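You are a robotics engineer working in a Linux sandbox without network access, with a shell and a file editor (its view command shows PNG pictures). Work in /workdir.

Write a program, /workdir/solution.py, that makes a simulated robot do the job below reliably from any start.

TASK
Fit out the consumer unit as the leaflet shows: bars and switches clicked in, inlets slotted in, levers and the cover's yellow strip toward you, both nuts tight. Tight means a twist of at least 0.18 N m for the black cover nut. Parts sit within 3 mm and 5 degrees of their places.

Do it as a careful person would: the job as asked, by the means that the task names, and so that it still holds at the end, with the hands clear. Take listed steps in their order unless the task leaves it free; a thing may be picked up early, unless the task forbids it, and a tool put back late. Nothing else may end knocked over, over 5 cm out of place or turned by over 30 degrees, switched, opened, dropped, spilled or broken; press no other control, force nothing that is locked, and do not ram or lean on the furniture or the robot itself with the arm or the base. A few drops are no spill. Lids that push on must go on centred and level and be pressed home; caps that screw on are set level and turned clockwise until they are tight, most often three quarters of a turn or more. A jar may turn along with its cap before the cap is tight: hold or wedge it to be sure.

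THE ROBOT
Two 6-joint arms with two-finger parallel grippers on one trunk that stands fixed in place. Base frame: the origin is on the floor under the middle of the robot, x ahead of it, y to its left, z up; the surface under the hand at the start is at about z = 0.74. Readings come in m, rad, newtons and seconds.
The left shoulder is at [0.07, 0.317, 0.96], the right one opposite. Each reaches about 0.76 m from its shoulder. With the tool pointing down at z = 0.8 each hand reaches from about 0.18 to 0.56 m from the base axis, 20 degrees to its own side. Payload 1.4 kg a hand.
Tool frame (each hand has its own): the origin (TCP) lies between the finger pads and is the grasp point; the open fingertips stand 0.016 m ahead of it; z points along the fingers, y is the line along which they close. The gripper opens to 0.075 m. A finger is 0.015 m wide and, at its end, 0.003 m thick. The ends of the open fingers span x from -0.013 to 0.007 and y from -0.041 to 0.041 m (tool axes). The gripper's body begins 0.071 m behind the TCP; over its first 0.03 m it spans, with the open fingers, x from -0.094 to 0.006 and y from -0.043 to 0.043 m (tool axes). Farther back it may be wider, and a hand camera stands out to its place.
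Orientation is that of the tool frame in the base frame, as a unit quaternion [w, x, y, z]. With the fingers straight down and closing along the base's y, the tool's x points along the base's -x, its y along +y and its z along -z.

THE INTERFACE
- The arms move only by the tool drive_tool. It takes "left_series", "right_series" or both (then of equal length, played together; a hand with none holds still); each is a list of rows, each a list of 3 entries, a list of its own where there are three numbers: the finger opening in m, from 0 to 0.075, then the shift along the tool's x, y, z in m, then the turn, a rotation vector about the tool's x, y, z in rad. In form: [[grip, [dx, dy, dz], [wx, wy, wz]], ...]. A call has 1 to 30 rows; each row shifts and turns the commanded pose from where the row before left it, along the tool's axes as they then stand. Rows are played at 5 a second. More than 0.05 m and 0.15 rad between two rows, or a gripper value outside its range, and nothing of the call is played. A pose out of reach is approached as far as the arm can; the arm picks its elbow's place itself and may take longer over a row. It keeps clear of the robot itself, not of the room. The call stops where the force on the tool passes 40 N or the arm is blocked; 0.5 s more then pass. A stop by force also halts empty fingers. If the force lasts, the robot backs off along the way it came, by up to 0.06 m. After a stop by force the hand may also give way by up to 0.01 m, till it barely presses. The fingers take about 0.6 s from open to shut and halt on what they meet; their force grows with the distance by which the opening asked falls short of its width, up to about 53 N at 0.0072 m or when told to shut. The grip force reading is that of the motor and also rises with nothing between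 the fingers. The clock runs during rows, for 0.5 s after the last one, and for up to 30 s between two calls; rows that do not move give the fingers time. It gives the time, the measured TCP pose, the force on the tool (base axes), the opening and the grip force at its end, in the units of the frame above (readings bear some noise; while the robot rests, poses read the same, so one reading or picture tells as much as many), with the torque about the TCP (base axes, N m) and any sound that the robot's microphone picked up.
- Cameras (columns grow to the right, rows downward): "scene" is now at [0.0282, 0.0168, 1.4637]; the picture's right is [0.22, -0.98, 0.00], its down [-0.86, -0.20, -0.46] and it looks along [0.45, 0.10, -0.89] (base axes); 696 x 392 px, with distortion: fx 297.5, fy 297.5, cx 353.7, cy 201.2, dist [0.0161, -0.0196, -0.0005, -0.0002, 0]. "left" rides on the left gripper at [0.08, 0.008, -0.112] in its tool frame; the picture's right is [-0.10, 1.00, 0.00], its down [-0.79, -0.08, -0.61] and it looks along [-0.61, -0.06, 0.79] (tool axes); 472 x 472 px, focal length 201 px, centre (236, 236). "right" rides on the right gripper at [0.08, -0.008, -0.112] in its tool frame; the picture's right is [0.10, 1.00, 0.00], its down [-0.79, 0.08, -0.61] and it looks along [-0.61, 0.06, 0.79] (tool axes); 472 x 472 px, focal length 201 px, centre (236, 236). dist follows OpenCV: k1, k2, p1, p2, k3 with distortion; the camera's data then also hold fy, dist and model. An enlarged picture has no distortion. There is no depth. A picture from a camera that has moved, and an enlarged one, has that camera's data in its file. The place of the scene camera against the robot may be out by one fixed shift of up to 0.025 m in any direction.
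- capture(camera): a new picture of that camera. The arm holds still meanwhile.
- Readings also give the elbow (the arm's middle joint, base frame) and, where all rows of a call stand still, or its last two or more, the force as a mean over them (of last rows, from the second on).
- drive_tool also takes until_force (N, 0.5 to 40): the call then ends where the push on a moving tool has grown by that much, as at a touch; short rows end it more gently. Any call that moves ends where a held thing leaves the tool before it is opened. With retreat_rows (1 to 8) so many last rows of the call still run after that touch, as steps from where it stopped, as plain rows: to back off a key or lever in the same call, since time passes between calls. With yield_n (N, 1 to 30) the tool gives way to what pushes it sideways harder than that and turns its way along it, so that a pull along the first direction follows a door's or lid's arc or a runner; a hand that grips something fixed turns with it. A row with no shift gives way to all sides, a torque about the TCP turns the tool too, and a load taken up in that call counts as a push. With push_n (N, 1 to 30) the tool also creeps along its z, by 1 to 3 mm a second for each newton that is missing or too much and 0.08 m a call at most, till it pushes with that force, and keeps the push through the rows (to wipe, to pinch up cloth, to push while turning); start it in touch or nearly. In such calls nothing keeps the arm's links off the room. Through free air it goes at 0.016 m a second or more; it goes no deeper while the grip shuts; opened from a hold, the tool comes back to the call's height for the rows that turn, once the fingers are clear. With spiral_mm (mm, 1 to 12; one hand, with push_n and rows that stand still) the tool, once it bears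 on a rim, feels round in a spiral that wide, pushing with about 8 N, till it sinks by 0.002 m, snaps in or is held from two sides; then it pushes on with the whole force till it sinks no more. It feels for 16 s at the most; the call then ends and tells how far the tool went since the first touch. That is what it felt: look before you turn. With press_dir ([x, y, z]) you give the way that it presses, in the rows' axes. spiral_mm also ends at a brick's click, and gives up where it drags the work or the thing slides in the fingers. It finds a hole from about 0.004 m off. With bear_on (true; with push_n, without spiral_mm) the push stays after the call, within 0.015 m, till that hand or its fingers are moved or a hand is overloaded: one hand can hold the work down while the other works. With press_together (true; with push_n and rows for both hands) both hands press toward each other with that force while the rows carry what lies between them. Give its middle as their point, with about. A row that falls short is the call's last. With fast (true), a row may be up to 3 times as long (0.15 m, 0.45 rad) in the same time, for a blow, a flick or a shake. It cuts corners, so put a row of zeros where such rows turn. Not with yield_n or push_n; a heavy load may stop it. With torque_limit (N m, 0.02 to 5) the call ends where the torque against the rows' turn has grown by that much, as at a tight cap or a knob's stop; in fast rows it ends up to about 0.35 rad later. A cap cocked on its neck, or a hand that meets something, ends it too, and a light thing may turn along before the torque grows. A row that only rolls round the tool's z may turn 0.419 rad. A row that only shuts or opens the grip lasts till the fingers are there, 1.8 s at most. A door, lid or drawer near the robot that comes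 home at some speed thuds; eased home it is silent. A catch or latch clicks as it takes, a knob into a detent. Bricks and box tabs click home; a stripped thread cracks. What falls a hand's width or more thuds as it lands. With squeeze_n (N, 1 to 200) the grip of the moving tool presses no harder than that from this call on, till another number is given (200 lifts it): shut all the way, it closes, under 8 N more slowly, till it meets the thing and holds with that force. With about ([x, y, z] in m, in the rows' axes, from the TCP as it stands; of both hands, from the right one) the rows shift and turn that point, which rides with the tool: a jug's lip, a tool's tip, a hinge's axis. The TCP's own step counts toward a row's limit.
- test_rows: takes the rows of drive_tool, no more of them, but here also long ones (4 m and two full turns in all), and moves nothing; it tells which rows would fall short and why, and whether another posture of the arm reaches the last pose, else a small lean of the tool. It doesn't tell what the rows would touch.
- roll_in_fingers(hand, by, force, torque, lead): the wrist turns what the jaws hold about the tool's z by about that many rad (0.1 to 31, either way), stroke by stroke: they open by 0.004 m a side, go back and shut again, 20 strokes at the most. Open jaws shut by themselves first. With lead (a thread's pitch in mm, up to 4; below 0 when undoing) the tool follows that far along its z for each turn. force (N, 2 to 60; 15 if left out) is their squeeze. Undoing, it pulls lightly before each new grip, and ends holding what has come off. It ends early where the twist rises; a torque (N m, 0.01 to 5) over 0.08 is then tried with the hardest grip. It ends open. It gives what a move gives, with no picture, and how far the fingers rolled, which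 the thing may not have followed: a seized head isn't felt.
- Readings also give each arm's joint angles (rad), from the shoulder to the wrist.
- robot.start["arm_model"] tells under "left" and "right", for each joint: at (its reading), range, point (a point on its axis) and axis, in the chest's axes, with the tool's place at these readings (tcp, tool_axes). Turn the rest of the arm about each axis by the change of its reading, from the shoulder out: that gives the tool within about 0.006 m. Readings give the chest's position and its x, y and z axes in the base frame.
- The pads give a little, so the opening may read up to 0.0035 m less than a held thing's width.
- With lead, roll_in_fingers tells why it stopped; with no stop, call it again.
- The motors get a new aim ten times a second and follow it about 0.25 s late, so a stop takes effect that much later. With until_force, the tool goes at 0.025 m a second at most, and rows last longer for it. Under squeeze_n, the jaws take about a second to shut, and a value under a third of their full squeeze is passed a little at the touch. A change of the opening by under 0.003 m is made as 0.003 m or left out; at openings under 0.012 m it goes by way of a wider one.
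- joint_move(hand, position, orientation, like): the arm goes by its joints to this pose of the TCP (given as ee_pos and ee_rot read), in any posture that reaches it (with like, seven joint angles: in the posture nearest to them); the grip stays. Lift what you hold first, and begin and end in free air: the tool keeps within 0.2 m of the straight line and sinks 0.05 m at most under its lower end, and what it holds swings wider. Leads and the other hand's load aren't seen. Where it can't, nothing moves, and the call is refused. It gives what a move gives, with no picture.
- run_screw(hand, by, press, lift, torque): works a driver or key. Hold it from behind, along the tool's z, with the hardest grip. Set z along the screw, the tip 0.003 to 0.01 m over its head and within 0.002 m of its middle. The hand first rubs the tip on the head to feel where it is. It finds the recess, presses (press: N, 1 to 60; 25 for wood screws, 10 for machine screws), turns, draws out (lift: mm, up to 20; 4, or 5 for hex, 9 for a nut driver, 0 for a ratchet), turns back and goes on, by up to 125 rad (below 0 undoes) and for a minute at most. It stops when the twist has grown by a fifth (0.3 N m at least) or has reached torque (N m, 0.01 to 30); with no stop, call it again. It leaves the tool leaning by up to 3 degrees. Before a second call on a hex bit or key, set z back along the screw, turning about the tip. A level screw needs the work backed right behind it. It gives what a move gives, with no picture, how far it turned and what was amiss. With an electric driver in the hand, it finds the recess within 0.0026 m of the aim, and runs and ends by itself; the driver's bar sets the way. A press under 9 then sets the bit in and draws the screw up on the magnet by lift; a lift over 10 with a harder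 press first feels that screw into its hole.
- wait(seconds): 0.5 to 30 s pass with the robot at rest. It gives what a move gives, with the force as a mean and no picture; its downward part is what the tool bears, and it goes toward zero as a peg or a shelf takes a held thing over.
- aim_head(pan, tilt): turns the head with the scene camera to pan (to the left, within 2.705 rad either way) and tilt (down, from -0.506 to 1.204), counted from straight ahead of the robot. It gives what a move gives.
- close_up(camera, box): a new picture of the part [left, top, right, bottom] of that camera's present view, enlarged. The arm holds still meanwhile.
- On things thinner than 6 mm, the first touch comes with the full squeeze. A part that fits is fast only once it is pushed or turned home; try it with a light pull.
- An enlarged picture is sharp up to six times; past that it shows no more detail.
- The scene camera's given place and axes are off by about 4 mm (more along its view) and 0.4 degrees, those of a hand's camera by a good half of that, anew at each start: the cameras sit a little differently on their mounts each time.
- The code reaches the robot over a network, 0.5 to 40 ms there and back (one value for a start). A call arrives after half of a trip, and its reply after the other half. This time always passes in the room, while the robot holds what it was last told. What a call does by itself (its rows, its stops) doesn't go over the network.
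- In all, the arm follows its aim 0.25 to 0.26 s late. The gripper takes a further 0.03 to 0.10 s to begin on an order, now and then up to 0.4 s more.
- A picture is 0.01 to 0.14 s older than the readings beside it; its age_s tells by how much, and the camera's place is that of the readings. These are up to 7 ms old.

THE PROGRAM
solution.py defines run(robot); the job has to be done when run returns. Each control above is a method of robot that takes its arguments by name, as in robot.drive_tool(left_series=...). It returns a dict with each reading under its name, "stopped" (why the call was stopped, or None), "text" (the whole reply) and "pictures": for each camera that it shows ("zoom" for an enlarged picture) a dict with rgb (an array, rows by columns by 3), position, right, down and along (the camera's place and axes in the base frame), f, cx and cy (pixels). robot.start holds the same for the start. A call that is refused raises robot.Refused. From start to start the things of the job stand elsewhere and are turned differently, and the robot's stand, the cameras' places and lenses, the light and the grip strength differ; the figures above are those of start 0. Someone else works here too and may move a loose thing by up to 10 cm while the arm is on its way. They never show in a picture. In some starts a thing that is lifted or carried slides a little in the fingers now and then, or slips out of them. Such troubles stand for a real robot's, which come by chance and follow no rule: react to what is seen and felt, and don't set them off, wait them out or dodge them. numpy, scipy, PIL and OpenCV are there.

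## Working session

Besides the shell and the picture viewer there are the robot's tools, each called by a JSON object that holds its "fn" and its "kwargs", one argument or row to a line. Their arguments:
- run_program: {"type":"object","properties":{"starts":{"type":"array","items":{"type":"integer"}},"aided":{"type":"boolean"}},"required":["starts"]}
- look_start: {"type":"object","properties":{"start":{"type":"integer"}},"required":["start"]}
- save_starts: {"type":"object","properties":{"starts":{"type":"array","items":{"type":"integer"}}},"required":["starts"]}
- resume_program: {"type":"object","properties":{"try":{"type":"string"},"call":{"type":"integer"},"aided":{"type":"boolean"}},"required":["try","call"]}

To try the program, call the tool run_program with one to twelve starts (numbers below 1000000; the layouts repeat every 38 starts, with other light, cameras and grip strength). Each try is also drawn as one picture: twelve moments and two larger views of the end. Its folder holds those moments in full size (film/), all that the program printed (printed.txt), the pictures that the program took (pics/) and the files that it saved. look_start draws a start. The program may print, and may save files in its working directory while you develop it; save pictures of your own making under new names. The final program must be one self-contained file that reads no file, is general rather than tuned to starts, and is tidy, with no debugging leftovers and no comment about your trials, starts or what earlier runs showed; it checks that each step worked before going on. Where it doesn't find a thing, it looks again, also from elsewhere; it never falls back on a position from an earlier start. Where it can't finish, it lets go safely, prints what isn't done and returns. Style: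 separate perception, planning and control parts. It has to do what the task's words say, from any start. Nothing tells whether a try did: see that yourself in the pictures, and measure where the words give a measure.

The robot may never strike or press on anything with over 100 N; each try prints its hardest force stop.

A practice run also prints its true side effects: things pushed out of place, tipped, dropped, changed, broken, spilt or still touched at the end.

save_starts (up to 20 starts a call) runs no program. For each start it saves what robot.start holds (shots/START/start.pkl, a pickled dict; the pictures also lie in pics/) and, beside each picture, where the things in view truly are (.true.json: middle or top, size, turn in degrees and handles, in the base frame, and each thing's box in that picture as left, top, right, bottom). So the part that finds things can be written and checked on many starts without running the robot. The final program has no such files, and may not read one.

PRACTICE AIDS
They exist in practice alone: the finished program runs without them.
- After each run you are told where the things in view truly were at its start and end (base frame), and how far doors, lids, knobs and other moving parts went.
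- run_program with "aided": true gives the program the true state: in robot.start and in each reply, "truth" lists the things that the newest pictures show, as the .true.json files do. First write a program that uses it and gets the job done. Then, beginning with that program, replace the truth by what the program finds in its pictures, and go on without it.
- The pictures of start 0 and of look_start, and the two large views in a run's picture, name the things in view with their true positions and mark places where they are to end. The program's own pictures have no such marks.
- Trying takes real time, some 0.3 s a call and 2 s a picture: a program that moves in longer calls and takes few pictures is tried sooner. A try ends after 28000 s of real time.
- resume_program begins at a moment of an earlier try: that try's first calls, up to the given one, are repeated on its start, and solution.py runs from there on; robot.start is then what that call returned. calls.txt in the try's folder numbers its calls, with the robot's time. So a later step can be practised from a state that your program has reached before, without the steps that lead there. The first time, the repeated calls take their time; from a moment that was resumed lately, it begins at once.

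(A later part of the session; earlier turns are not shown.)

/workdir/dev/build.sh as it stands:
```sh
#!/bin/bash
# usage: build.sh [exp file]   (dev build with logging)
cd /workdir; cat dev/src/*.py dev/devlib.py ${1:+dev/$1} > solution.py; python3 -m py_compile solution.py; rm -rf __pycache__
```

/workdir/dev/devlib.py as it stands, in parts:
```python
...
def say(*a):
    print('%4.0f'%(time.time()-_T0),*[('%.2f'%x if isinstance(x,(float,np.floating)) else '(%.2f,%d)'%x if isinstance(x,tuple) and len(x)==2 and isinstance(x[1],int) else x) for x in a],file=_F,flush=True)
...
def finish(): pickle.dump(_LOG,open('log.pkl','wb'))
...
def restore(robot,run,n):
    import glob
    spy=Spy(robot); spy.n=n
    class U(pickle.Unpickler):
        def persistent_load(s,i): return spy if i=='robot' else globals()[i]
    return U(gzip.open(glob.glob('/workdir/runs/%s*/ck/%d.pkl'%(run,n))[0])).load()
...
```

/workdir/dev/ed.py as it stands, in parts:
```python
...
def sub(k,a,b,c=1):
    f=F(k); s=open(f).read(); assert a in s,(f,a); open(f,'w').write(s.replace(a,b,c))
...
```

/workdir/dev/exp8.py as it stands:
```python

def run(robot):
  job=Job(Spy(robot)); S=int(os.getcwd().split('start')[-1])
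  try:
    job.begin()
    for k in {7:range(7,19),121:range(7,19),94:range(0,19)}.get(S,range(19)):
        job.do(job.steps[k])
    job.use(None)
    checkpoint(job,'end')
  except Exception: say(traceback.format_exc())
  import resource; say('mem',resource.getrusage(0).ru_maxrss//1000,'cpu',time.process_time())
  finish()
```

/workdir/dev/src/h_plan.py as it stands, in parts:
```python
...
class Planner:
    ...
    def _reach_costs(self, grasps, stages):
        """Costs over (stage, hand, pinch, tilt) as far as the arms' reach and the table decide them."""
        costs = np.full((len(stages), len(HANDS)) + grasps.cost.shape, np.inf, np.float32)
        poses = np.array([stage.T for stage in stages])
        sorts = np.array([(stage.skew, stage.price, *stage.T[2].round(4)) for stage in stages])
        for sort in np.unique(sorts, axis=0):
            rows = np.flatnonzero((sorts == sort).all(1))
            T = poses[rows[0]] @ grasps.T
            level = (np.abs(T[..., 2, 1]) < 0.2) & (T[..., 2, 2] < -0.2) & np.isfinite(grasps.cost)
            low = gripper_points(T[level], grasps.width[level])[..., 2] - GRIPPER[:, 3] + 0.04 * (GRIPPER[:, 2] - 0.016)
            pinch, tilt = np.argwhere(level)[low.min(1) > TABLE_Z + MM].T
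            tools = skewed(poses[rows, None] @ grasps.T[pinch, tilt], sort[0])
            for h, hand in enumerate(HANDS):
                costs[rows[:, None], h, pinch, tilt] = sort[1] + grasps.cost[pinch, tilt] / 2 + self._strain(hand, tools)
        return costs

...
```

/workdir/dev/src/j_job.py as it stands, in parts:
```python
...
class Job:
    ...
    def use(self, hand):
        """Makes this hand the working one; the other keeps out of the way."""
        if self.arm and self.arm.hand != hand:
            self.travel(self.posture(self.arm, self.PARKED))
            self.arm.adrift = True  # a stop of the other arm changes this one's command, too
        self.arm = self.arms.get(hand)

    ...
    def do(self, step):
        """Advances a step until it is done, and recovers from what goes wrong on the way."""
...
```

```bash
cd /workdir/dev && cat src/c_models.py; cat devlib.py
```

```text
SIDES = (-1, 1)
UPRIGHT_DISC = (np.pi / 2, 0, 0)

# Places in the unit's frame (mm): x runs along the rail to the right, y away from the robot.
FLOOR, RIM, POST_X, POST_TOP, STUD_TOP = 3.5, 21, 138, 52, 69.5
RAIL_SEAT, PITCH, COVER_SEAT, COVER_TOP = 5.5, 18.2, 22.5, 33
THREAD_START, STUD_FREE = 60.5, 16.5
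BAR_X, BAR_Y = (-80, 0, 80), -66
INLET_X, INLET_Y = (-84, -28, 28, 84), 80.1


def switch_shape(modules, colour):
    """A rail switch standing on its feet, with the lever toward -y."""
    w = 9 * modules - 0.15
    solids = [box(w, 41, (5.6, 44), WHITE), box(w, 22.1, (44, 66), WHITE),
              box(w - 2.1, (-16.7, -10.4), (66, 73), colour), box(w - 2, (-18, 0), (66, 66.4), colour)]
    for s in SIDES:
        foot = (17.8 * s, 41 * s)
        solids.append(Solid([rect(w - 1.5, (20.1 * s, 40 * s), 0), rect(w, foot, 2.5), rect(w, foot, 5.6)], WHITE))
        for x in 18 * (np.arange(modules) - (modules - 1) / 2):
            solids.append(cylinder(x, 32 * s, 3.8, (44, 44.2), STEEL, sharp=False, sides=8))
            solids.append(box((x - 3.9, x + 3.9), (41 * s, 41.2 * s), (20, 30), BLACK))
    if colour == BLUE:
        solids.append(box((4.2, 12.9), (7.2, 16), (66, 67.6), YELLOW))
    return Shape(solids)


def bar_shape(colour):
    solids = [Solid([rect(29, 5.5, 0), rect(30, 6.5, 1), rect(30, 6.5, 16)], colour), box(28, 3.75, (16, 24), BRASS)]
    for x in 9 * (np.arange(6) - 2.5):
        solids.append(cylinder(x, 0, 2.6, (24, 26), STEEL, sharp=False, sides=8))
        solids.append(cylinder(x, 20, 1.95, (-3.85, 3.85), BLACK, sides=8).moved(turn=UPRIGHT_DISC))
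    return Shape(solids, 1.2 * MM)


def inlet_shape():
    return Shape([box(17.3, 6.9, (0, 36), SLATE), box(22, 2, (0, 35), SLATE),
                  cylinder(0, 18, 11.5, (-7.4, 7.4), (190, 180, 170)).moved(turn=UPRIGHT_DISC)], 1.2 * MM)


def nut_shape():
    return Shape([cylinder(0, 0, 12.1, (12.5, 26.4), BLACK), cylinder(0, 0, 9, (0, 2.4), BLACK),
                  cylinder(0, 0, 6.7, (2.4, 12.5), BLACK), cylinder(0, 0, 2.75, (26.4, 26.5), SOOT, sides=8)], MM)


def cover_shape():
    """The cover with its window and the collar round it; the yellow strip lies toward -y."""
    plate, collar = (COVER_TOP - 2.5, COVER_TOP), (COVER_TOP, 46)
    solids = [box(111, (-60, -38), (COVER_TOP, COVER_TOP + 0.2), YELLOW), box(155, (-95, -92), (0, plate[0]), WHITE)]
    for s in SIDES:
        solids += [box(155, (23.5 * s, 95 * s), plate, WHITE), box((111 * s, 155 * s), 23.5, plate, WHITE),
                   box((112 * s, 155 * s), (92, 95), (0, plate[0]), WHITE), box((152 * s, 155 * s), 92, (0, plate[0]), WHITE),
                   box(113.9, (23.5 * s, 26.4 * s), collar, WHITE), box((111 * s, 113.9 * s), 23.5, collar, WHITE),
                   cylinder(POST_X * s, 0, 3.3, (COVER_TOP, COVER_TOP + 0.05), BLACK, sharp=False, sides=8)]
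    return Shape(solids, 2.5 * MM)


def pocket(x, y, half_x, half_y, cheek, top, wall, lead):
    """Two U-shaped guides with a lead-in, which take a part by its ends."""
    levels = ((0, FLOOR), (0, top - lead), (lead, top))
    solids = []
    for s in SIDES:
        end = x + s * (half_x + wall)
        across = (y - half_y - wall, y + half_y + wall)
        solids.append(Solid([rect((x + s * (half_x + d), end), across, z) for d, z in levels], GREY))
        for r in SIDES:
            rings = [rect((x + s * cheek, end), (y + r * (half_y + d), y + r * (half_y + wall)), z) for d, z in levels]
            solids.append(Solid(rings, GREY))
    return solids


def unit_shape():
    solids = [box(155, 95, (0, FLOOR), GREY), box(155, (-95, -92.1), (FLOOR, RIM), GREY),
              box(121, 17.5, (FLOOR, 10.5), STEEL, sharp=False)]
    for s in SIDES:
        stop = [rect((x * s, 118 * s), 22, z) for x, z in ((109.5, FLOOR), (109.5, 25), (112.5, 29.2))]
        solids += [box((152.1 * s, 155 * s), 92.1, (FLOOR, RIM), GREY), Solid(stop, SLATE),
                   box((112 * s, 155 * s), (92.1, 95), (FLOOR, RIM), GREY),
                   box((155 * s, 177 * s), 11.9, (0, FLOOR), GREY),
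                   cylinder(POST_X * s, 0, 7, (FLOOR, POST_TOP), GREY),
                   cylinder(POST_X * s, 0, 2.5, (POST_TOP, STUD_TOP), STEEL, sharp=False, sides=8)]
    for x in BAR_X:
        solids += pocket(x, BAR_Y, 30.3, 6.8, 24.4, 9, 2.7, 2.3)
    for x in INLET_X:
        solids += pocket(x, INLET_Y, 22.3, 2.3, 18.3, 27.2, 3.1, 1.8)
    return Shape(solids, 2.5 * MM)


def finger_shape(side):
    """A finger as its hand's camera sees it, in the tool's axes and with the pad at y = 0."""
    levels = ((-62, -94, 4, 30), (-35, -56, 2.5, 20), (-11, -32.5, 1.3, 8), (15, -6.5, 0, 2.5))
    rings = [[(back, side * inner, z), (5, side * inner, z), (5, side * outer, z), (back, side * (inner + 2), z)][::side]
             for z, back, inner, outer in levels]
    return Shape([Solid(rings[k:k + 2], BLACK, sharp=k == 2) for k in range(3)], MM)


SHAPES = {"finger +": finger_shape(1), "finger -": finger_shape(-1),
          "breaker": switch_shape(1, BLACK), "main switch": switch_shape(2, RED),
          "leakage switch": switch_shape(2, BLUE), "earth bar": bar_shape(GREEN),
          "neutral bar": bar_shape(BLUE), "inlet": inlet_shape(), "nut": nut_shape(),
          "cover": cover_shape(), "unit": unit_shape(),
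          "leaflet": Shape([box(210, (0, 2), (0, 305), WHITE)], 2.5 * MM),
          "trunk": Shape([box((-100, 163), 434, (780, 857), BLACK, False), box((-120, 20), 70, (857, 1400), BLACK)], 1)}
WIDE_SWITCHES, BARS = ("main switch", "leakage switch"), ("earth bar", "neutral bar")
SWITCHES = WIDE_SWITCHES + ("breaker",)
LATCHING = BARS + SWITCHES
WEIGHTS = {"main switch": 2.0, "leakage switch": 2.0, "breaker": 1.1, "earth bar": 0.5, "neutral bar": 0.5,
           "inlet": 0.2, "nut": 0.1, "cover": 2.5}


def resting(kind, up, x=0.0, y=0.0, yaw=0.0):
    """The pose of a thing that rests on the table with this axis up and its middle over x, y."""
    shape = SHAPES[kind]
    R = rot(yaw * EZ) @ Rotation.align_vectors([EZ], [up])[0].as_matrix()
    middle = R @ shape.middle
    return pose((x - middle[0], y - middle[1], TABLE_Z - (shape.corners @ R[2]).min()), R)

import time, pickle, os, traceback
cv2.setNumThreads(1); np.seterr(invalid="ignore")
np.set_printoptions(precision=1,suppress=True,linewidth=200,floatmode='fixed')
_LOG=[]; _F=open('log.txt','w'); _T0=time.time(); _N=[0]
os.makedirs('v',exist_ok=True)
def log(*a): _LOG.append(a)
def say(*a):
    print('%4.0f'%(time.time()-_T0),*[('%.2f'%x if isinstance(x,(float,np.floating)) else '(%.2f,%d)'%x if isinstance(x,tuple) and len(x)==2 and isinstance(x[1],int) else x) for x in a],file=_F,flush=True)
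def keep(pic,outline=None):
    _N[0]+=1; s=2 if pic.rgb.shape[1]<800 else 1
    im=cv2.resize(np.ascontiguousarray(pic.rgb[:,:,::-1]),None,fx=s,fy=s,interpolation=cv2.INTER_CUBIC)
    if outline is not None and len(outline.pixels):
        off,cl=outline.search(3)
        for (u,v),o,c in zip(outline.pixels,off,cl):
            cv2.circle(im,(int(((u+.5)*s-.5)*16),int(((v+.5)*s-.5)*16)),18,(0,255,0) if abs(o)<1.2 and c>0.3 else ((0,255,255) if c>0.3 else (0,0,255)),-1,cv2.LINE_AA,4)
    cv2.imwrite('v/%03d.jpg'%_N[0],im,[1,80]); return '#%d'%_N[0]
def show(arm,fit,start,rough):
    T=arm.pose
    say('  look',keep(fit.picture,fit.outlines[0]),arm.hand[0],fit.support(),'R'*int(rough),'corr',(T[:3,3]-start[:3,3])/MM,'%.1f'%(gap(T,start)[1]/DEG),*(['held',fit.support(arm.held)] if arm.held else []))
def finish(): pickle.dump(_LOG,open('log.pkl','wb'))
class Spy:
    STD=('stops so far','clock','left_','right_','chest','head pan','left joints allow','right joints allow')
    def __init__(s,r): s.r=r; s.start=r.start; s.Refused=r.Refused; s.n=0
    def __getattr__(s,name):
        def call(**k):
            s.n+=1; rep=getattr(s.r,name)(**k)
            if name not in ('capture','close_up','test_rows') or 'heard' in rep['text']:
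                odd=[l for l in rep['text'].split('\n') if not l.startswith(s.STD)]
                if odd: say('   !!',s.n,name,' | '.join(odd)[:600],[k for k in rep if not k.startswith(s.STD+('text','stopped','pictures'))])
            return rep
        return call
def err(A,B): D=inv(A)@B; return np.r_[D[:3,3]/MM,rotvec(D)/DEG]
import gzip
class _P(pickle.Pickler):
    def persistent_id(s,o):
        if isinstance(o,Spy): return 'robot'
        if isinstance(o,type) and globals().get(o.__name__) is o: return o.__name__
def checkpoint(job,tag,*extra):
    os.makedirs('ck',exist_ok=True)
    with gzip.open('ck/%d.pkl'%job.robot.n,'wb',1) as f: _P(f).dump((job,)+extra)
    say('  CK',job.robot.n,tag)
    import ctypes; ctypes.CDLL('libc.so.6').malloc_trim(0)
def restore(robot,run,n):
    import glob
    spy=Spy(robot); spy.n=n
    class U(pickle.Unpickler):
        def persistent_load(s,i): return spy if i=='robot' else globals()[i]
    return U(gzip.open(glob.glob('/workdir/runs/%s*/ck/%d.pkl'%(run,n))[0])).load()
_TR=collections.Counter()
def count_trouble(step):
    _TR[id(step)]+=1
    if _TR[id(step)]>=4: raise KeyError('too many troubles')
# NOTES (dev only)
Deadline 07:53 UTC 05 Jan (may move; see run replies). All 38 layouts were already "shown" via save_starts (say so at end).
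Leaflet order: 2) bars L->R green, blue, blue (front holders, screws up) 3) 4 inlets (back slots) 4) red main (slots1-2)+RCD (3-4)
5) 3 breakers 6) RCD 7) 3 breakers 8) cover (yellow strip toward robot) 9) 2 nuts on posts. Levers toward robot.
Truth lists only 16 things (no nuts, no base, only one of the 2 blue bars). shots/N = saved starts 0..39; dev/truth.py; dev/mont.py (montage).
Bars nearly always lie on side; wide switches mostly on side; breakers upright yaw -137..-47; inlets upright any yaw; cover any yaw, right side.
Parts lie up to 0.76 m from the left shoulder (top-down reach ~0.55) -> tilted grasps needed. Table z=0.74, always wood.
```

```bash
cd /workdir/dev && cat ed.py && python3 - <<'E'
exec(open('ed.py').read())
sub('h','level = (np.abs(T[..., 2, 1]) < 0.2)','level = (np.abs(T[..., 2, 1]) < 0.35)')
E
./build.sh exp8.py && time python3 why.py 037_start94; python3 sm.py 037_start94 | tail -40
```

```text
import glob
def F(k): return glob.glob('/workdir/dev/src/%s_*.py'%k)[0]
def sub(k,a,b,c=1):
    f=F(k); s=open(f).read(); assert a in s,(f,a); open(f,'w').write(s.replace(a,b,c))
def span(k,a,b,new):
    """replace from a up to (not including) b; b None = end of file"""
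    f=F(k); s=open(f).read(); i=s.index(a); j=len(s) if b is None else s.index(b,i+1); open(f,'w').write(s[:i]+new+s[j:])
774 breaker (part 15) place [ 596.0 -128.4  745.5] yaw -80 [('left', array([ 38.6, 313.6, 960.7])), ('right', array([  48.9, -286.9,  958.5]))]
 body [678.9 160.6 776.5] yaw -92 spots [array([505.0, 330.0]), array([ 490.0, -285.0]), array([385.0,  75.0]), array([490.0, 435.0]), array([ 415.0, -150.0]), array([370.0, 150.0])]
   start [69  0] [66  0] [(0, 1, 23), (0, 1, 24), (0, 3, 23), (0, 3, 24), (0, 5, 23), (0, 5, 24), (0, 7, 23), (0, 7, 24), (0, 9, 23), (0, 9, 24), (0, 11, 23), (0, 11, 24)]
   station [15068 11962] [14799 11573] []
   goal [ 64 521] [  0 469] [(1, 0, 32), (1, 0, 33), (1, 0, 34), (1, 0, 35), (1, 0, 36), (1, 0, 37), (1, 0, 38), (1, 0, 39), (1, 0, 40), (1, 0, 41), (1, 0, 42), (1, 0, 43)]
 body [529.2 181.6 776.5] yaw -72 spots [array([490.0, 255.0]), array([ 490.0, -285.0]), array([385.0,  75.0]), array([505.0, 330.0]), array([ 415.0, -150.0]), array([370.0, 150.0])]
   start [900  64] [889  39] [(0, 0, 25), (0, 0, 26), (0, 0, 27), (0, 0, 28), (0, 0, 29), (0, 0, 30), (0, 0, 31), (0, 0, 32), (0, 0, 33), (0, 0, 34), (0, 0, 35), (0, 0, 36)]
   station [15187 12093] [15057 11692] []
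   goal [ 64 521] [  0 469] [(1, 0, 32), (1, 0, 33), (1, 0, 34), (1, 0, 35), (1, 0, 36), (1, 0, 37), (1, 0, 38), (1, 0, 39), (1, 0, 40), (1, 0, 41), (1, 0, 42), (1, 0, 43)]
037_start94 1:llL. 2:llR. 3:l[300@165 left arm fell short: stopped in row 6 (left hand): held thing left tool; co]llR.. 4:L. 5:R. 6:R. 7:R. 8:lL.. 9:lL.. 10:R. 11:lR. 12:lR. 13:llR. 14:lR.[1169@703 no breaker is within reach][1181@703 no breaker is within reach][1189@703 no breaker is within reach][1196@703 no breaker is within reach] <<KeyError: 'too many troubles'>> T 1196
real	0m3.810s
user	0m3.708s
sys	0m0.084s
```

```bash
cd /workdir/dev && grep "final" ../runs/037_start94/log.txt | cut -c1-200; ./part.sh ../runs/037_start94 14 60 | tail -42 | cut -c1-200; cat part.sh
```

```text
 130 earth bar (part 1) call 78 earth bar [368.2  58.9 753.0] left 1.80 final tilt 30 13.00 skew 0 lean 0
 222 neutral bar (part 2) call 136 neutral bar [ 444.4 -135.9  753.0] right 1.48 final tilt 5 13.00 skew 0 lean 0
 377 neutral bar (part 3) call 228 neutral bar [ 444.8 -136.8  753.0] right 1.35 final tilt 0 13.00 skew 0 lean 0
 433 inlet (part 4) call 261 inlet [408.2 -83.3 758.0] left 3.90 final tilt 50 44.00 skew -0 lean 0
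 481 inlet (part 5) call 287 inlet [371.1 -26.4 758.0] right 3.28 final tilt 50 44.00 skew -0 lean 0
 523 inlet (part 6) call 314 inlet [ 499.9 -232.1  758.0] right 3.00 final tilt 45 44.00 skew -0 lean 0
 550 inlet (part 7) call 334 inlet [ 480.8 -174.9  758.0] right 2.85 final tilt 45 44.00 skew -0 lean 0
 599 main switch (part 8) call 379 main switch [354.1 481.4 776.5] left 2.82 final tilt 35 44.20 skew -0 lean 5
 671 leakage switch (part 9) call 433 leakage switch [348.7 478.3 776.5] left 3.52 final tilt 35 44.20 skew -0 lean 10
 742 breaker (part 10) call 474 breaker [370.6 146.1 776.5] right 4.33 final tilt 40 44.20 skew -0 lean 10
 832 breaker (part 11) call 524 breaker [385.4  74.7 776.5] right 3.72 final tilt 20 44.20 skew -0 lean 10
 920 breaker (part 12) call 579 breaker [383.5  74.4 776.5] right 3.72 final tilt 15 44.20 skew -0 lean 10
1031 leakage switch (part 13) call 649 leakage switch [ 414.9 -148.0  776.5] right 3.24 final tilt 15 44.20 skew -0 lean 10
1116 breaker (part 14) call 703 breaker [385.2  76.1 776.5] right 3.87 final tilt 30 44.20 skew -0 lean 10
1147 hover [0.1 2.0 2.2 0.4 -0.0 0.1]
1149 hover [0.3 -2.6 -2.3 -0.4 -0.1 -0.1]
1151 hover [0.3 -2.7 -2.6 -0.3 -0.1 -0.0]
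1153 look #190 r (0.82,1263) corr [0.5 -1.5 0.4] 0.2 held (0.79,79)
1153 seen [1.1 -0.0 0.8 -0.1 0.1 -0.5] bend 0.51
1157 look #191 r (0.81,1616) corr [-0.0 -0.0 -0.5] 0.1
1157 sits 0.81 0.31
1161 look #192 r (0.84,1254) corr [-0.4 -0.2 -0.8] 0.1
1161 poke right tilt 32
1165 !! 734 heard: snap 
1165 pressed 15 [0.9 0.0 17.0] True
1168 latches lacking 0
1169 TROUBLE no breaker is within reach
1181 found [] #193
1181 TROUBLE no breaker is within reach
1188 found [] #194
1189 TROUBLE no breaker is within reach
1196 found [] #195
1196 TROUBLE no breaker is within reach
1196 Traceback (most recent call last):
 File "solution.py", line 2437, in do
 if self.advance(step):
 ~~~~~~~~~~~~^^^^^^
 File "solution.py", line 2422, in advance
 self.fetch(step)
 ~~~~~~~~~~^^^^^^
 File "solution.py", line 2405, in fetch
 body, move = self.choose(step)
 ~~~~~~~~~~~^^^^^^
 File "solution.py", line 2372, in choose
 raise Trouble("no %s is within reach" % step.kind)
<run_path>.Trouble: no breaker is within reach

During handling of the above exception, another exception occurred:

Traceback (most recent call last):
 File "solution.py", line 2502, in run
 job.do(job.steps[k])
 ~~~~~~^^^^^^^^^^^^^^
 File "solution.py", line 2440, in do
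 say("TROUBLE", trouble); count_trouble(step)
 ~~~~~~~~~~~~~^^^^^^
#!/bin/bash
# part.sh RUN PARTNO nlines [exclude]
awk "/\(part $2\) call/{f=1} f" /workdir/runs/$1/log.txt | grep -Ev "${4:-CK}" | head -$3 | sed 's/  */ /g; s/\[ /[/g; s/drive_tool //; s/\[.heard.\]//' | cut -c1-${W:-130}
```

```bash
cd /workdir/dev && cat > exp22.py <<'E'

def run(robot):
  S=int(''.join(itertools.takewhile(str.isdigit,os.getcwd().split('start')[-1])))
  run_,call,count=TABLE[S]
  job,step=restore(robot,run_,call)[:2]
  try:
    for st in job.steps[[s.name for s in job.steps].index(step.name):][:count]:
        job.do(st)
    job.use(None)
  except Exception: say(traceback.format_exc())
  finish()
E
sed "s/TABLE\[/{94:('037_start94',774,19),121:('037_start121',483,19)}[/" exp22.py > _e.py; ./build.sh _e.py; ls ../runs | tail -12; ls ../runs/037_start121/ck | sort -n | tail -5
```

```text
035_start53
036_start2
036_start24
036_start53
037_start121
037_start21
037_start25
037_start26
037_start29
037_start30
037_start78
037_start94
437.pkl
445.pkl
459.pkl
471.pkl
483.pkl
```

{"fn": "resume_program", "kwargs": {
  "try": "037_start94",
  "call": 774
}}

```text
start 94: the program ran to its end; ended at 1652 s after 306 calls; force stops 0; side effects: none; picture: runs/038_start94/film.png
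truly, at the start (base frame, m): cable inlet middle [0.422, -0.098, 0.758], turned -75.0 degrees; cable inlet middle [0.494, -0.19, 0.758], turned -118.0 degrees; cable inlet middle [0.386, -0.041, 0.758], turned 137.0 degrees; white front cover middle [0.618, -0.418, 0.763], turned 29.0 degrees; red main switch middle [0.48, 0.425, 0.758], turned 102.0 degrees; blue earth leakage switch middle [0.635, 0.4, 0.758], turned 84.0 degrees; narrow circuit breaker middle [0.695, 0.145, 0.776], turned -92.0 degrees; narrow circuit breaker middle [0.52, 0.352, 0.776], turned -93.0 degrees; narrow circuit breaker middle [0.546, 0.309, 0.776], turned -75.0 degrees; blue earth leakage switch middle [0.706, 0.251, 0.758], turned -158.0 degrees; narrow circuit breaker middle [0.489, 0.245, 0.776], turned -103.0 degrees; narrow circuit breaker middle [0.386, 0.132, 0.776], turned -73.0 degrees; narrow circuit breaker middle [0.545, 0.167, 0.776], turned -72.0 degrees; green earth bar middle [0.413, 0.044, 0.746], turned 159.0 degrees; blue neutral bar middle [0.404, 0.27, 0.746], turned 96.0 degrees; blue neutral bar middle [0.329, 0.244, 0.746], turned -114.0 degrees
truly, at the end (base frame, m): cable inlet middle [0.66, 0.033, 0.762], turned -81.0 degrees; cable inlet middle [0.679, -0.077, 0.762], turned -80.0 degrees; cable inlet middle [0.688, -0.132, 0.762], turned -81.0 degrees; cable inlet middle [0.67, -0.023, 0.762], turned 99.0 degrees; white front cover middle [0.618, -0.418, 0.763], turned 29.0 degrees; red main switch middle [0.581, 0.027, 0.783], turned -80.0 degrees; blue earth leakage switch middle [0.602, -0.099, 0.783], turned -81.0 degrees; narrow circuit breaker middle [0.585, -0.256, 0.761], turned 99.0 degrees; narrow circuit breaker middle [0.597, -0.072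, 0.783], turned -81.0 degrees; narrow circuit breaker middle [0.606, -0.126, 0.783], turned -81.0 degrees; blue earth leakage switch middle [0.587, -0.009, 0.783], turned -80.0 degrees; narrow circuit breaker middle [0.594, -0.054, 0.783], turned -81.0 degrees; narrow circuit breaker middle [0.591, -0.036, 0.783], turned -81.0 degrees; narrow circuit breaker middle [0.609, -0.144, 0.783], turned -81.0 degrees; green earth bar middle [0.517, 0.005, 0.756], turned 100.0 degrees; blue neutral bar middle [0.544, -0.153, 0.756], turned -81.0 degrees
```

```bash
cd /workdir/dev && W=190 ./part.sh 038_start94 15 220 'CK|  at |wood'
```

```text
 833 breaker (part 15) call 774 breaker [529.2 181.6 776.5] left 3.84 set down tilt 45 44.20 skew -0 lean 0
 840 look #1 l (0.82,1308) corr [-0.0 -0.2 0.8] 0.1
 843 look #2 l (0.83,666) corr [-0.6 -0.1 -0.6] 0.2
 849 look #3 l (0.88,504) corr [0.4 0.1 -0.4] 0.1 held (0.81,98)
 849 hold [0.1 -0.1 2.1 0.1 -0.1 -0.0] 43.80 w 0.96
 854 look #4 l (0.84,791) corr [0.1 -0.2 0.1] 0.1 held (0.77,105)
 858 down [1.6 -0.7 1.5 0.1 -0.3 -0.1] w 1.06
 862 look #5 l (0.85,1017) corr [-0.3 0.1 0.3] 0.1
 862 rests (0.90,117)
 862 breaker (part 15) call 794 breaker [414.3 -152.4 776.5] right 2.61 final tilt 0 44.20 skew -0 lean 15
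 873 look #6 r (0.84,1029) corr [-0.6 -0.1 0.4] 0.1
 876 look #7 r (0.83,637) corr [-0.2 0.5 0.3] 0.1
 881 look #8 r (0.83,1029) corr [-0.1 -0.7 -0.2] 0.0 held (0.87,113)
 881 hold [-0.8 -0.0 0.1 0.2 -0.6 -0.1] 44.00 w 0.96
 885 look #9 r (0.81,1497) corr [0.1 0.3 0.4] 0.1 held (0.82,86)
 888 look #10 r (0.81,1492) corr [0.1 -0.5 -0.2] 0.1 held (0.77,77)
 890 hover [0.1 -3.4 -0.7 -0.4 0.2 0.1]
 892 hover [0.2 -1.2 -1.5 -0.1 -0.1 0.1]
 894 hover [0.0 -3.0 -1.8 -0.6 -0.0 0.1]
 897 look #11 r (0.80,1400) corr [-0.1 0.2 0.0] 0.1 held (0.83,70)
 897 seen [-0.1 -0.8 -0.4 -0.2 -0.0 -0.0] bend 0.79
 900 look #12 r (0.80,1651) corr [-0.3 -0.1 -0.7] 0.1
 900 sits 0.25 0.31
 900 look #13 r (0.80,1660) corr [0.0 -0.0 -0.0] 0.0
 900 tumbled 0.89 [81.8 -2.6 7.2 7.4 0.4 -0.4] #14
 900 TROUBLE the breaker has not stayed in its place
 909 found [] #15
 910 breaker (part 15) call 833 breaker [588.9 -129.8 783.4] right 3.87 final tilt 17 44.20 skew 11 lean 15
 917 look #16 r (0.77,1681) corr [-0.3 0.8 -0.2] 0.1
 920 look #17 r (0.79,1364) corr [0.2 -0.4 0.2] 0.0
 928 refit 0.36 0.72 False [-1.6 0.1 0.6 0.4 2.4 11.0]
 928 look #18 r (0.74,1546) corr [-0.5 1.0 -0.4] 0.1 held (0.36,80)
 928 hold [0.5 0.6 -2.9 2.4 2.5 -10.8] 45.80 w 0.98
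 930 look #19 r (0.81,1666) corr [-0.2 -0.3 -0.6] 0.1 held (0.68,82)
 933 look #20 r (0.80,1554) corr [0.3 -0.5 -0.0] 0.1 held (0.76,82)
 935 hover [0.5 -2.4 -0.2 -0.5 -0.2 0.0]
 936 hover [0.1 -1.3 -1.4 -0.1 -0.0 -0.1]
 938 hover [0.1 -1.0 -0.0 -0.1 -0.0 0.1]
 941 look #21 r (0.81,1408) corr [0.0 -0.0 0.0] 0.0 held (0.79,71)
 941 seen [0.5 0.0 -1.2 0.1 -0.4 -0.1] bend 0.95
 944 look #22 r (0.81,1797) corr [0.2 0.3 -0.5] 0.0
 944 sits 0.29 0.42
 948 look #23 r (0.84,1302) corr [0.1 0.1 0.5] 0.2
 948 poke right tilt 32
 956 !! 867 stopped in row 2 (right hand): the arm was blocked (hand on something outside); the commanded pose is now the measured one []
 958 look #24 r (0.84,1232) corr [0.1 0.1 0.6] 0.1
 959 tumbled 0.53 [85.3 -3.1 4.3 -3.0 -3.5 2.0] #25
 959 TROUBLE the breaker does not click in
 970 found [] #26
 975 look #27 r (0.80,1004) corr [0.0 0.5 0.0] 0.0
 976 found [] #28
 982 look #29 r (0.91,616) corr [0.4 -0.2 0.2] 0.1
 982 found [] #30
 994 look #31 l (0.91,139) corr [-0.1 -0.1 -0.1] 0.0
 994 found [] #32
 999 look #33 l (0.80,1478) corr [0.2 -0.4 0.2] 0.1
1000 found [] #34
1011 look #35 r (0.96,320) corr [-0.0 -0.0 0.4] 0.0
1011 found [] #36
1014 look #37 r (0.91,630) corr [0.3 -0.1 0.4] 0.1
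1014 found [] #38
1021 look #39 r (0.91,476) corr [-0.4 -0.6 -0.2] 0.1
1022 found [] #40
1028 look #41 r (0.85,2004) corr [0.5 0.1 0.6] 0.1
1029 found [] #42
1029 breaker (part 15) call 911 breaker [678.9 160.6 776.5] left 4.24 set down tilt 55 17.70 skew 0 lean 0
1042 look #43 l (0.92,184) corr [-0.2 -0.7 0.1] 0.1
1045 look #44 l (0.68,203) corr [0.6 0.6 0.3] 0.0
1051 look #45 l (0.86,157) corr [-0.6 -0.3 -0.8] 0.0 held (0.76,87)
1051 hold [-1.8 0.0 -0.4 0.4 -0.4 -0.2] 17.40 w 1.07
1056 look #46 l (0.85,775) corr [0.1 0.1 -0.4] 0.0 held (0.76,87)
1060 down [0.3 -0.3 0.8 -0.0 -0.2 0.0] w 1.09
1063 look #47 l (0.86,838) corr [0.2 -0.2 0.2] 0.0
1063 rests (0.90,116)
1063 breaker (part 15) call 933 breaker [386.3 74.5 776.5] right 2.76 final tilt 0 44.20 skew -0 lean 15
1073 look #48 r (0.83,882) corr [0.3 0.6 0.9] 0.2
1077 look #49 r (0.88,551) corr [-1.0 0.1 0.1] 0.1
1083 look #50 r (0.81,737) corr [0.5 -0.5 0.0] 0.1 held (0.90,110)
1083 hold [-0.2 -0.0 1.4 0.0 0.3 -0.2] 44.00 w 1.06
1088 look #51 r (0.82,1619) corr [0.0 -1.5 0.5] 0.1 held (0.78,95)
1092 look #52 r (0.81,1623) corr [-0.2 0.3 1.3] 0.1 held (0.80,97)
1095 !! 951 heard: snap 
1095 hover [3.3 19.0 53.4 2.8 0.3 0.3]
1099 hover [2.7 19.6 53.6 2.9 0.4 0.3]
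1102 hover [2.0 18.9 53.1 2.8 0.3 0.4]
1109 look #53 r (0.79,1576) corr [0.9 -2.5 3.3] 0.2 held (0.79,92)
1109 seen [4.9 22.1 65.5 2.8 0.2 0.5] bend 0.76
1113 look #54 r (0.82,1897) corr [-0.1 -0.2 -1.4] 0.1
1113 sits 0.79 0.26
1113 latches lacking 0
1113 TROUBLE no breaker is within reach
1123 found [] #55
1129 look #56 r (0.96,364) corr [-0.2 0.1 -0.6] 0.1
1129 found [] #57
1132 look #58 r (0.74,618) corr [0.2 -0.2 0.5] 0.1
1132 found [] #59
1142 look #60 l (0.91,74) corr [-0.1 -0.0 -0.0] 0.0
1142 found [] #61
1144 look #62 l (0.85,1045) corr [0.6 -0.1 0.1] 0.1
1145 found [] #63
1155 look #64 r (0.74,623) corr [0.4 -0.6 0.4] 0.1
1156 found [] #65
1157 look #66 r (0.74,627) corr [0.0 0.0 0.1] 0.0
1158 found [] #67
1161 look #68 r (0.85,1835) corr [0.7 0.1 0.5] 0.1
1161 found [('breaker', array([574.0, -242.5, 748.9]), array([-1.0, 0.0, 0.0]), (0.68, np.float64(0.94)))] #69
1162 breaker (part 16) call 995 breaker [574.0 -242.5 748.9] right 4.00 set down tilt 30 44.20 skew -0 lean 0
1165 look #70 r (0.76,1127) corr [-0.7 -0.0 -0.4] 0.1
1166 found [] #71
1166 TROUBLE the breaker is not where it should be
1176 found [] #72
1181 look #73 r (0.78,1082) corr [0.0 0.2 0.7] 0.0
1182 found [] #74
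1187 look #75 r (0.77,564) corr [0.1 -0.2 -0.1] 0.0
1188 found [] #76
1189 look #77 r (0.78,557) corr [0.0 -0.0 0.4] 0.0
1190 found [] #78
1199 look #79 l (0.91,74) corr [-0.2 -0.0 -0.1] 0.0
1200 found [] #80
1204 look #81 l (0.78,1379) corr [0.1 0.3 0.4] 0.0
1205 found [] #82
1215 look #83 r (0.77,574) corr [-0.1 -0.4 0.0] 0.1
1215 found [] #84
1220 look #85 r (0.81,1062) corr [0.6 0.4 -0.2] 0.1
1221 found [] #86
1224 look #87 r (0.82,467) corr [0.3 -0.2 0.3] 0.0
1225 found [] #88
1225 TROUBLE no breaker is within reach
1235 found [] #89
1242 look #90 r (0.95,355) corr [-0.1 -0.0 -0.3] 0.0
1243 found [] #91
1245 look #92 r (0.78,555) corr [0.0 -0.1 0.1] 0.0
1246 found [] #93
1256 look #94 l (0.91,74) corr [-0.2 0.0 -0.1] 0.0
1256 found [] #95
1259 look #96 l (0.84,1047) corr [0.4 -0.2 -0.0] 0.1
1259 found [] #97
1271 look #98 r (0.77,563) corr [0.1 -0.1 0.0] 0.0
1271 found [] #99
1273 look #100 r (0.78,560) corr [0.2 0.1 0.1] 0.0
1273 found [] #101
1276 look #102 r (0.85,1883) corr [1.0 -0.3 0.4] 0.1
1277 found [('breaker', array([573.8, -242.8, 748.9]), array([-1.0, 0.0, 0.0]), (0.66, np.float64(0.95)))] #103
1277 breaker (part 16) call 1076 breaker [573.8 -242.8 748.9] right 4.00 set down tilt 30 44.20 skew -0 lean 0
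1281 look #104 r (0.75,1131) corr [-0.2 -0.9 -0.3] 0.1
1282 found [] #105
1282 TROUBLE the breaker is not where it should be
1282 Traceback (most recent call last):
 File "solution.py", line 2447, in do
 if self.advance(step):
 ~~~~~~~~~~~~^^^^^^
 File "solution.py", line 2432, in advance
 self.fetch(step)
 ~~~~~~~~~~^^^^^^
 File "solution.py", line 2417, in fetch
 due = self.close_on(body, move)
 File "solution.py", line 2100, in close_on
 if not self.identify(body, self.look_around(body)):
 ~~~~~~~~~~~~~^^^^^^^^^^^^^^^^^^^^^^^^^^^^^^
 File "solution.py", line 2085, in identify
 raise Trouble("the %s is not where it should be" % kind)
<run_path>.Trouble: the breaker is not where it should be

During handling of the above exception, another exception occurred:

Traceback (most recent call last):
 File "solution.py", line 2513, in run
 job.do(st)
 ~~~~~~^^^^
 File "solution.py", line 2450, in do
 say("TROUBLE", trouble); count_trouble(step)
 ~~~~~~~~~~~~~^^^^^^
 File "solution.py", line 2505, in count_trouble
 if _TR[id(step)]>=4: raise KeyError('too many troubles')
 ^^^^^^^^^^^^^^^^^^^^^^^^^^^^^^^^^^^
KeyError: 'too many troubles'
```

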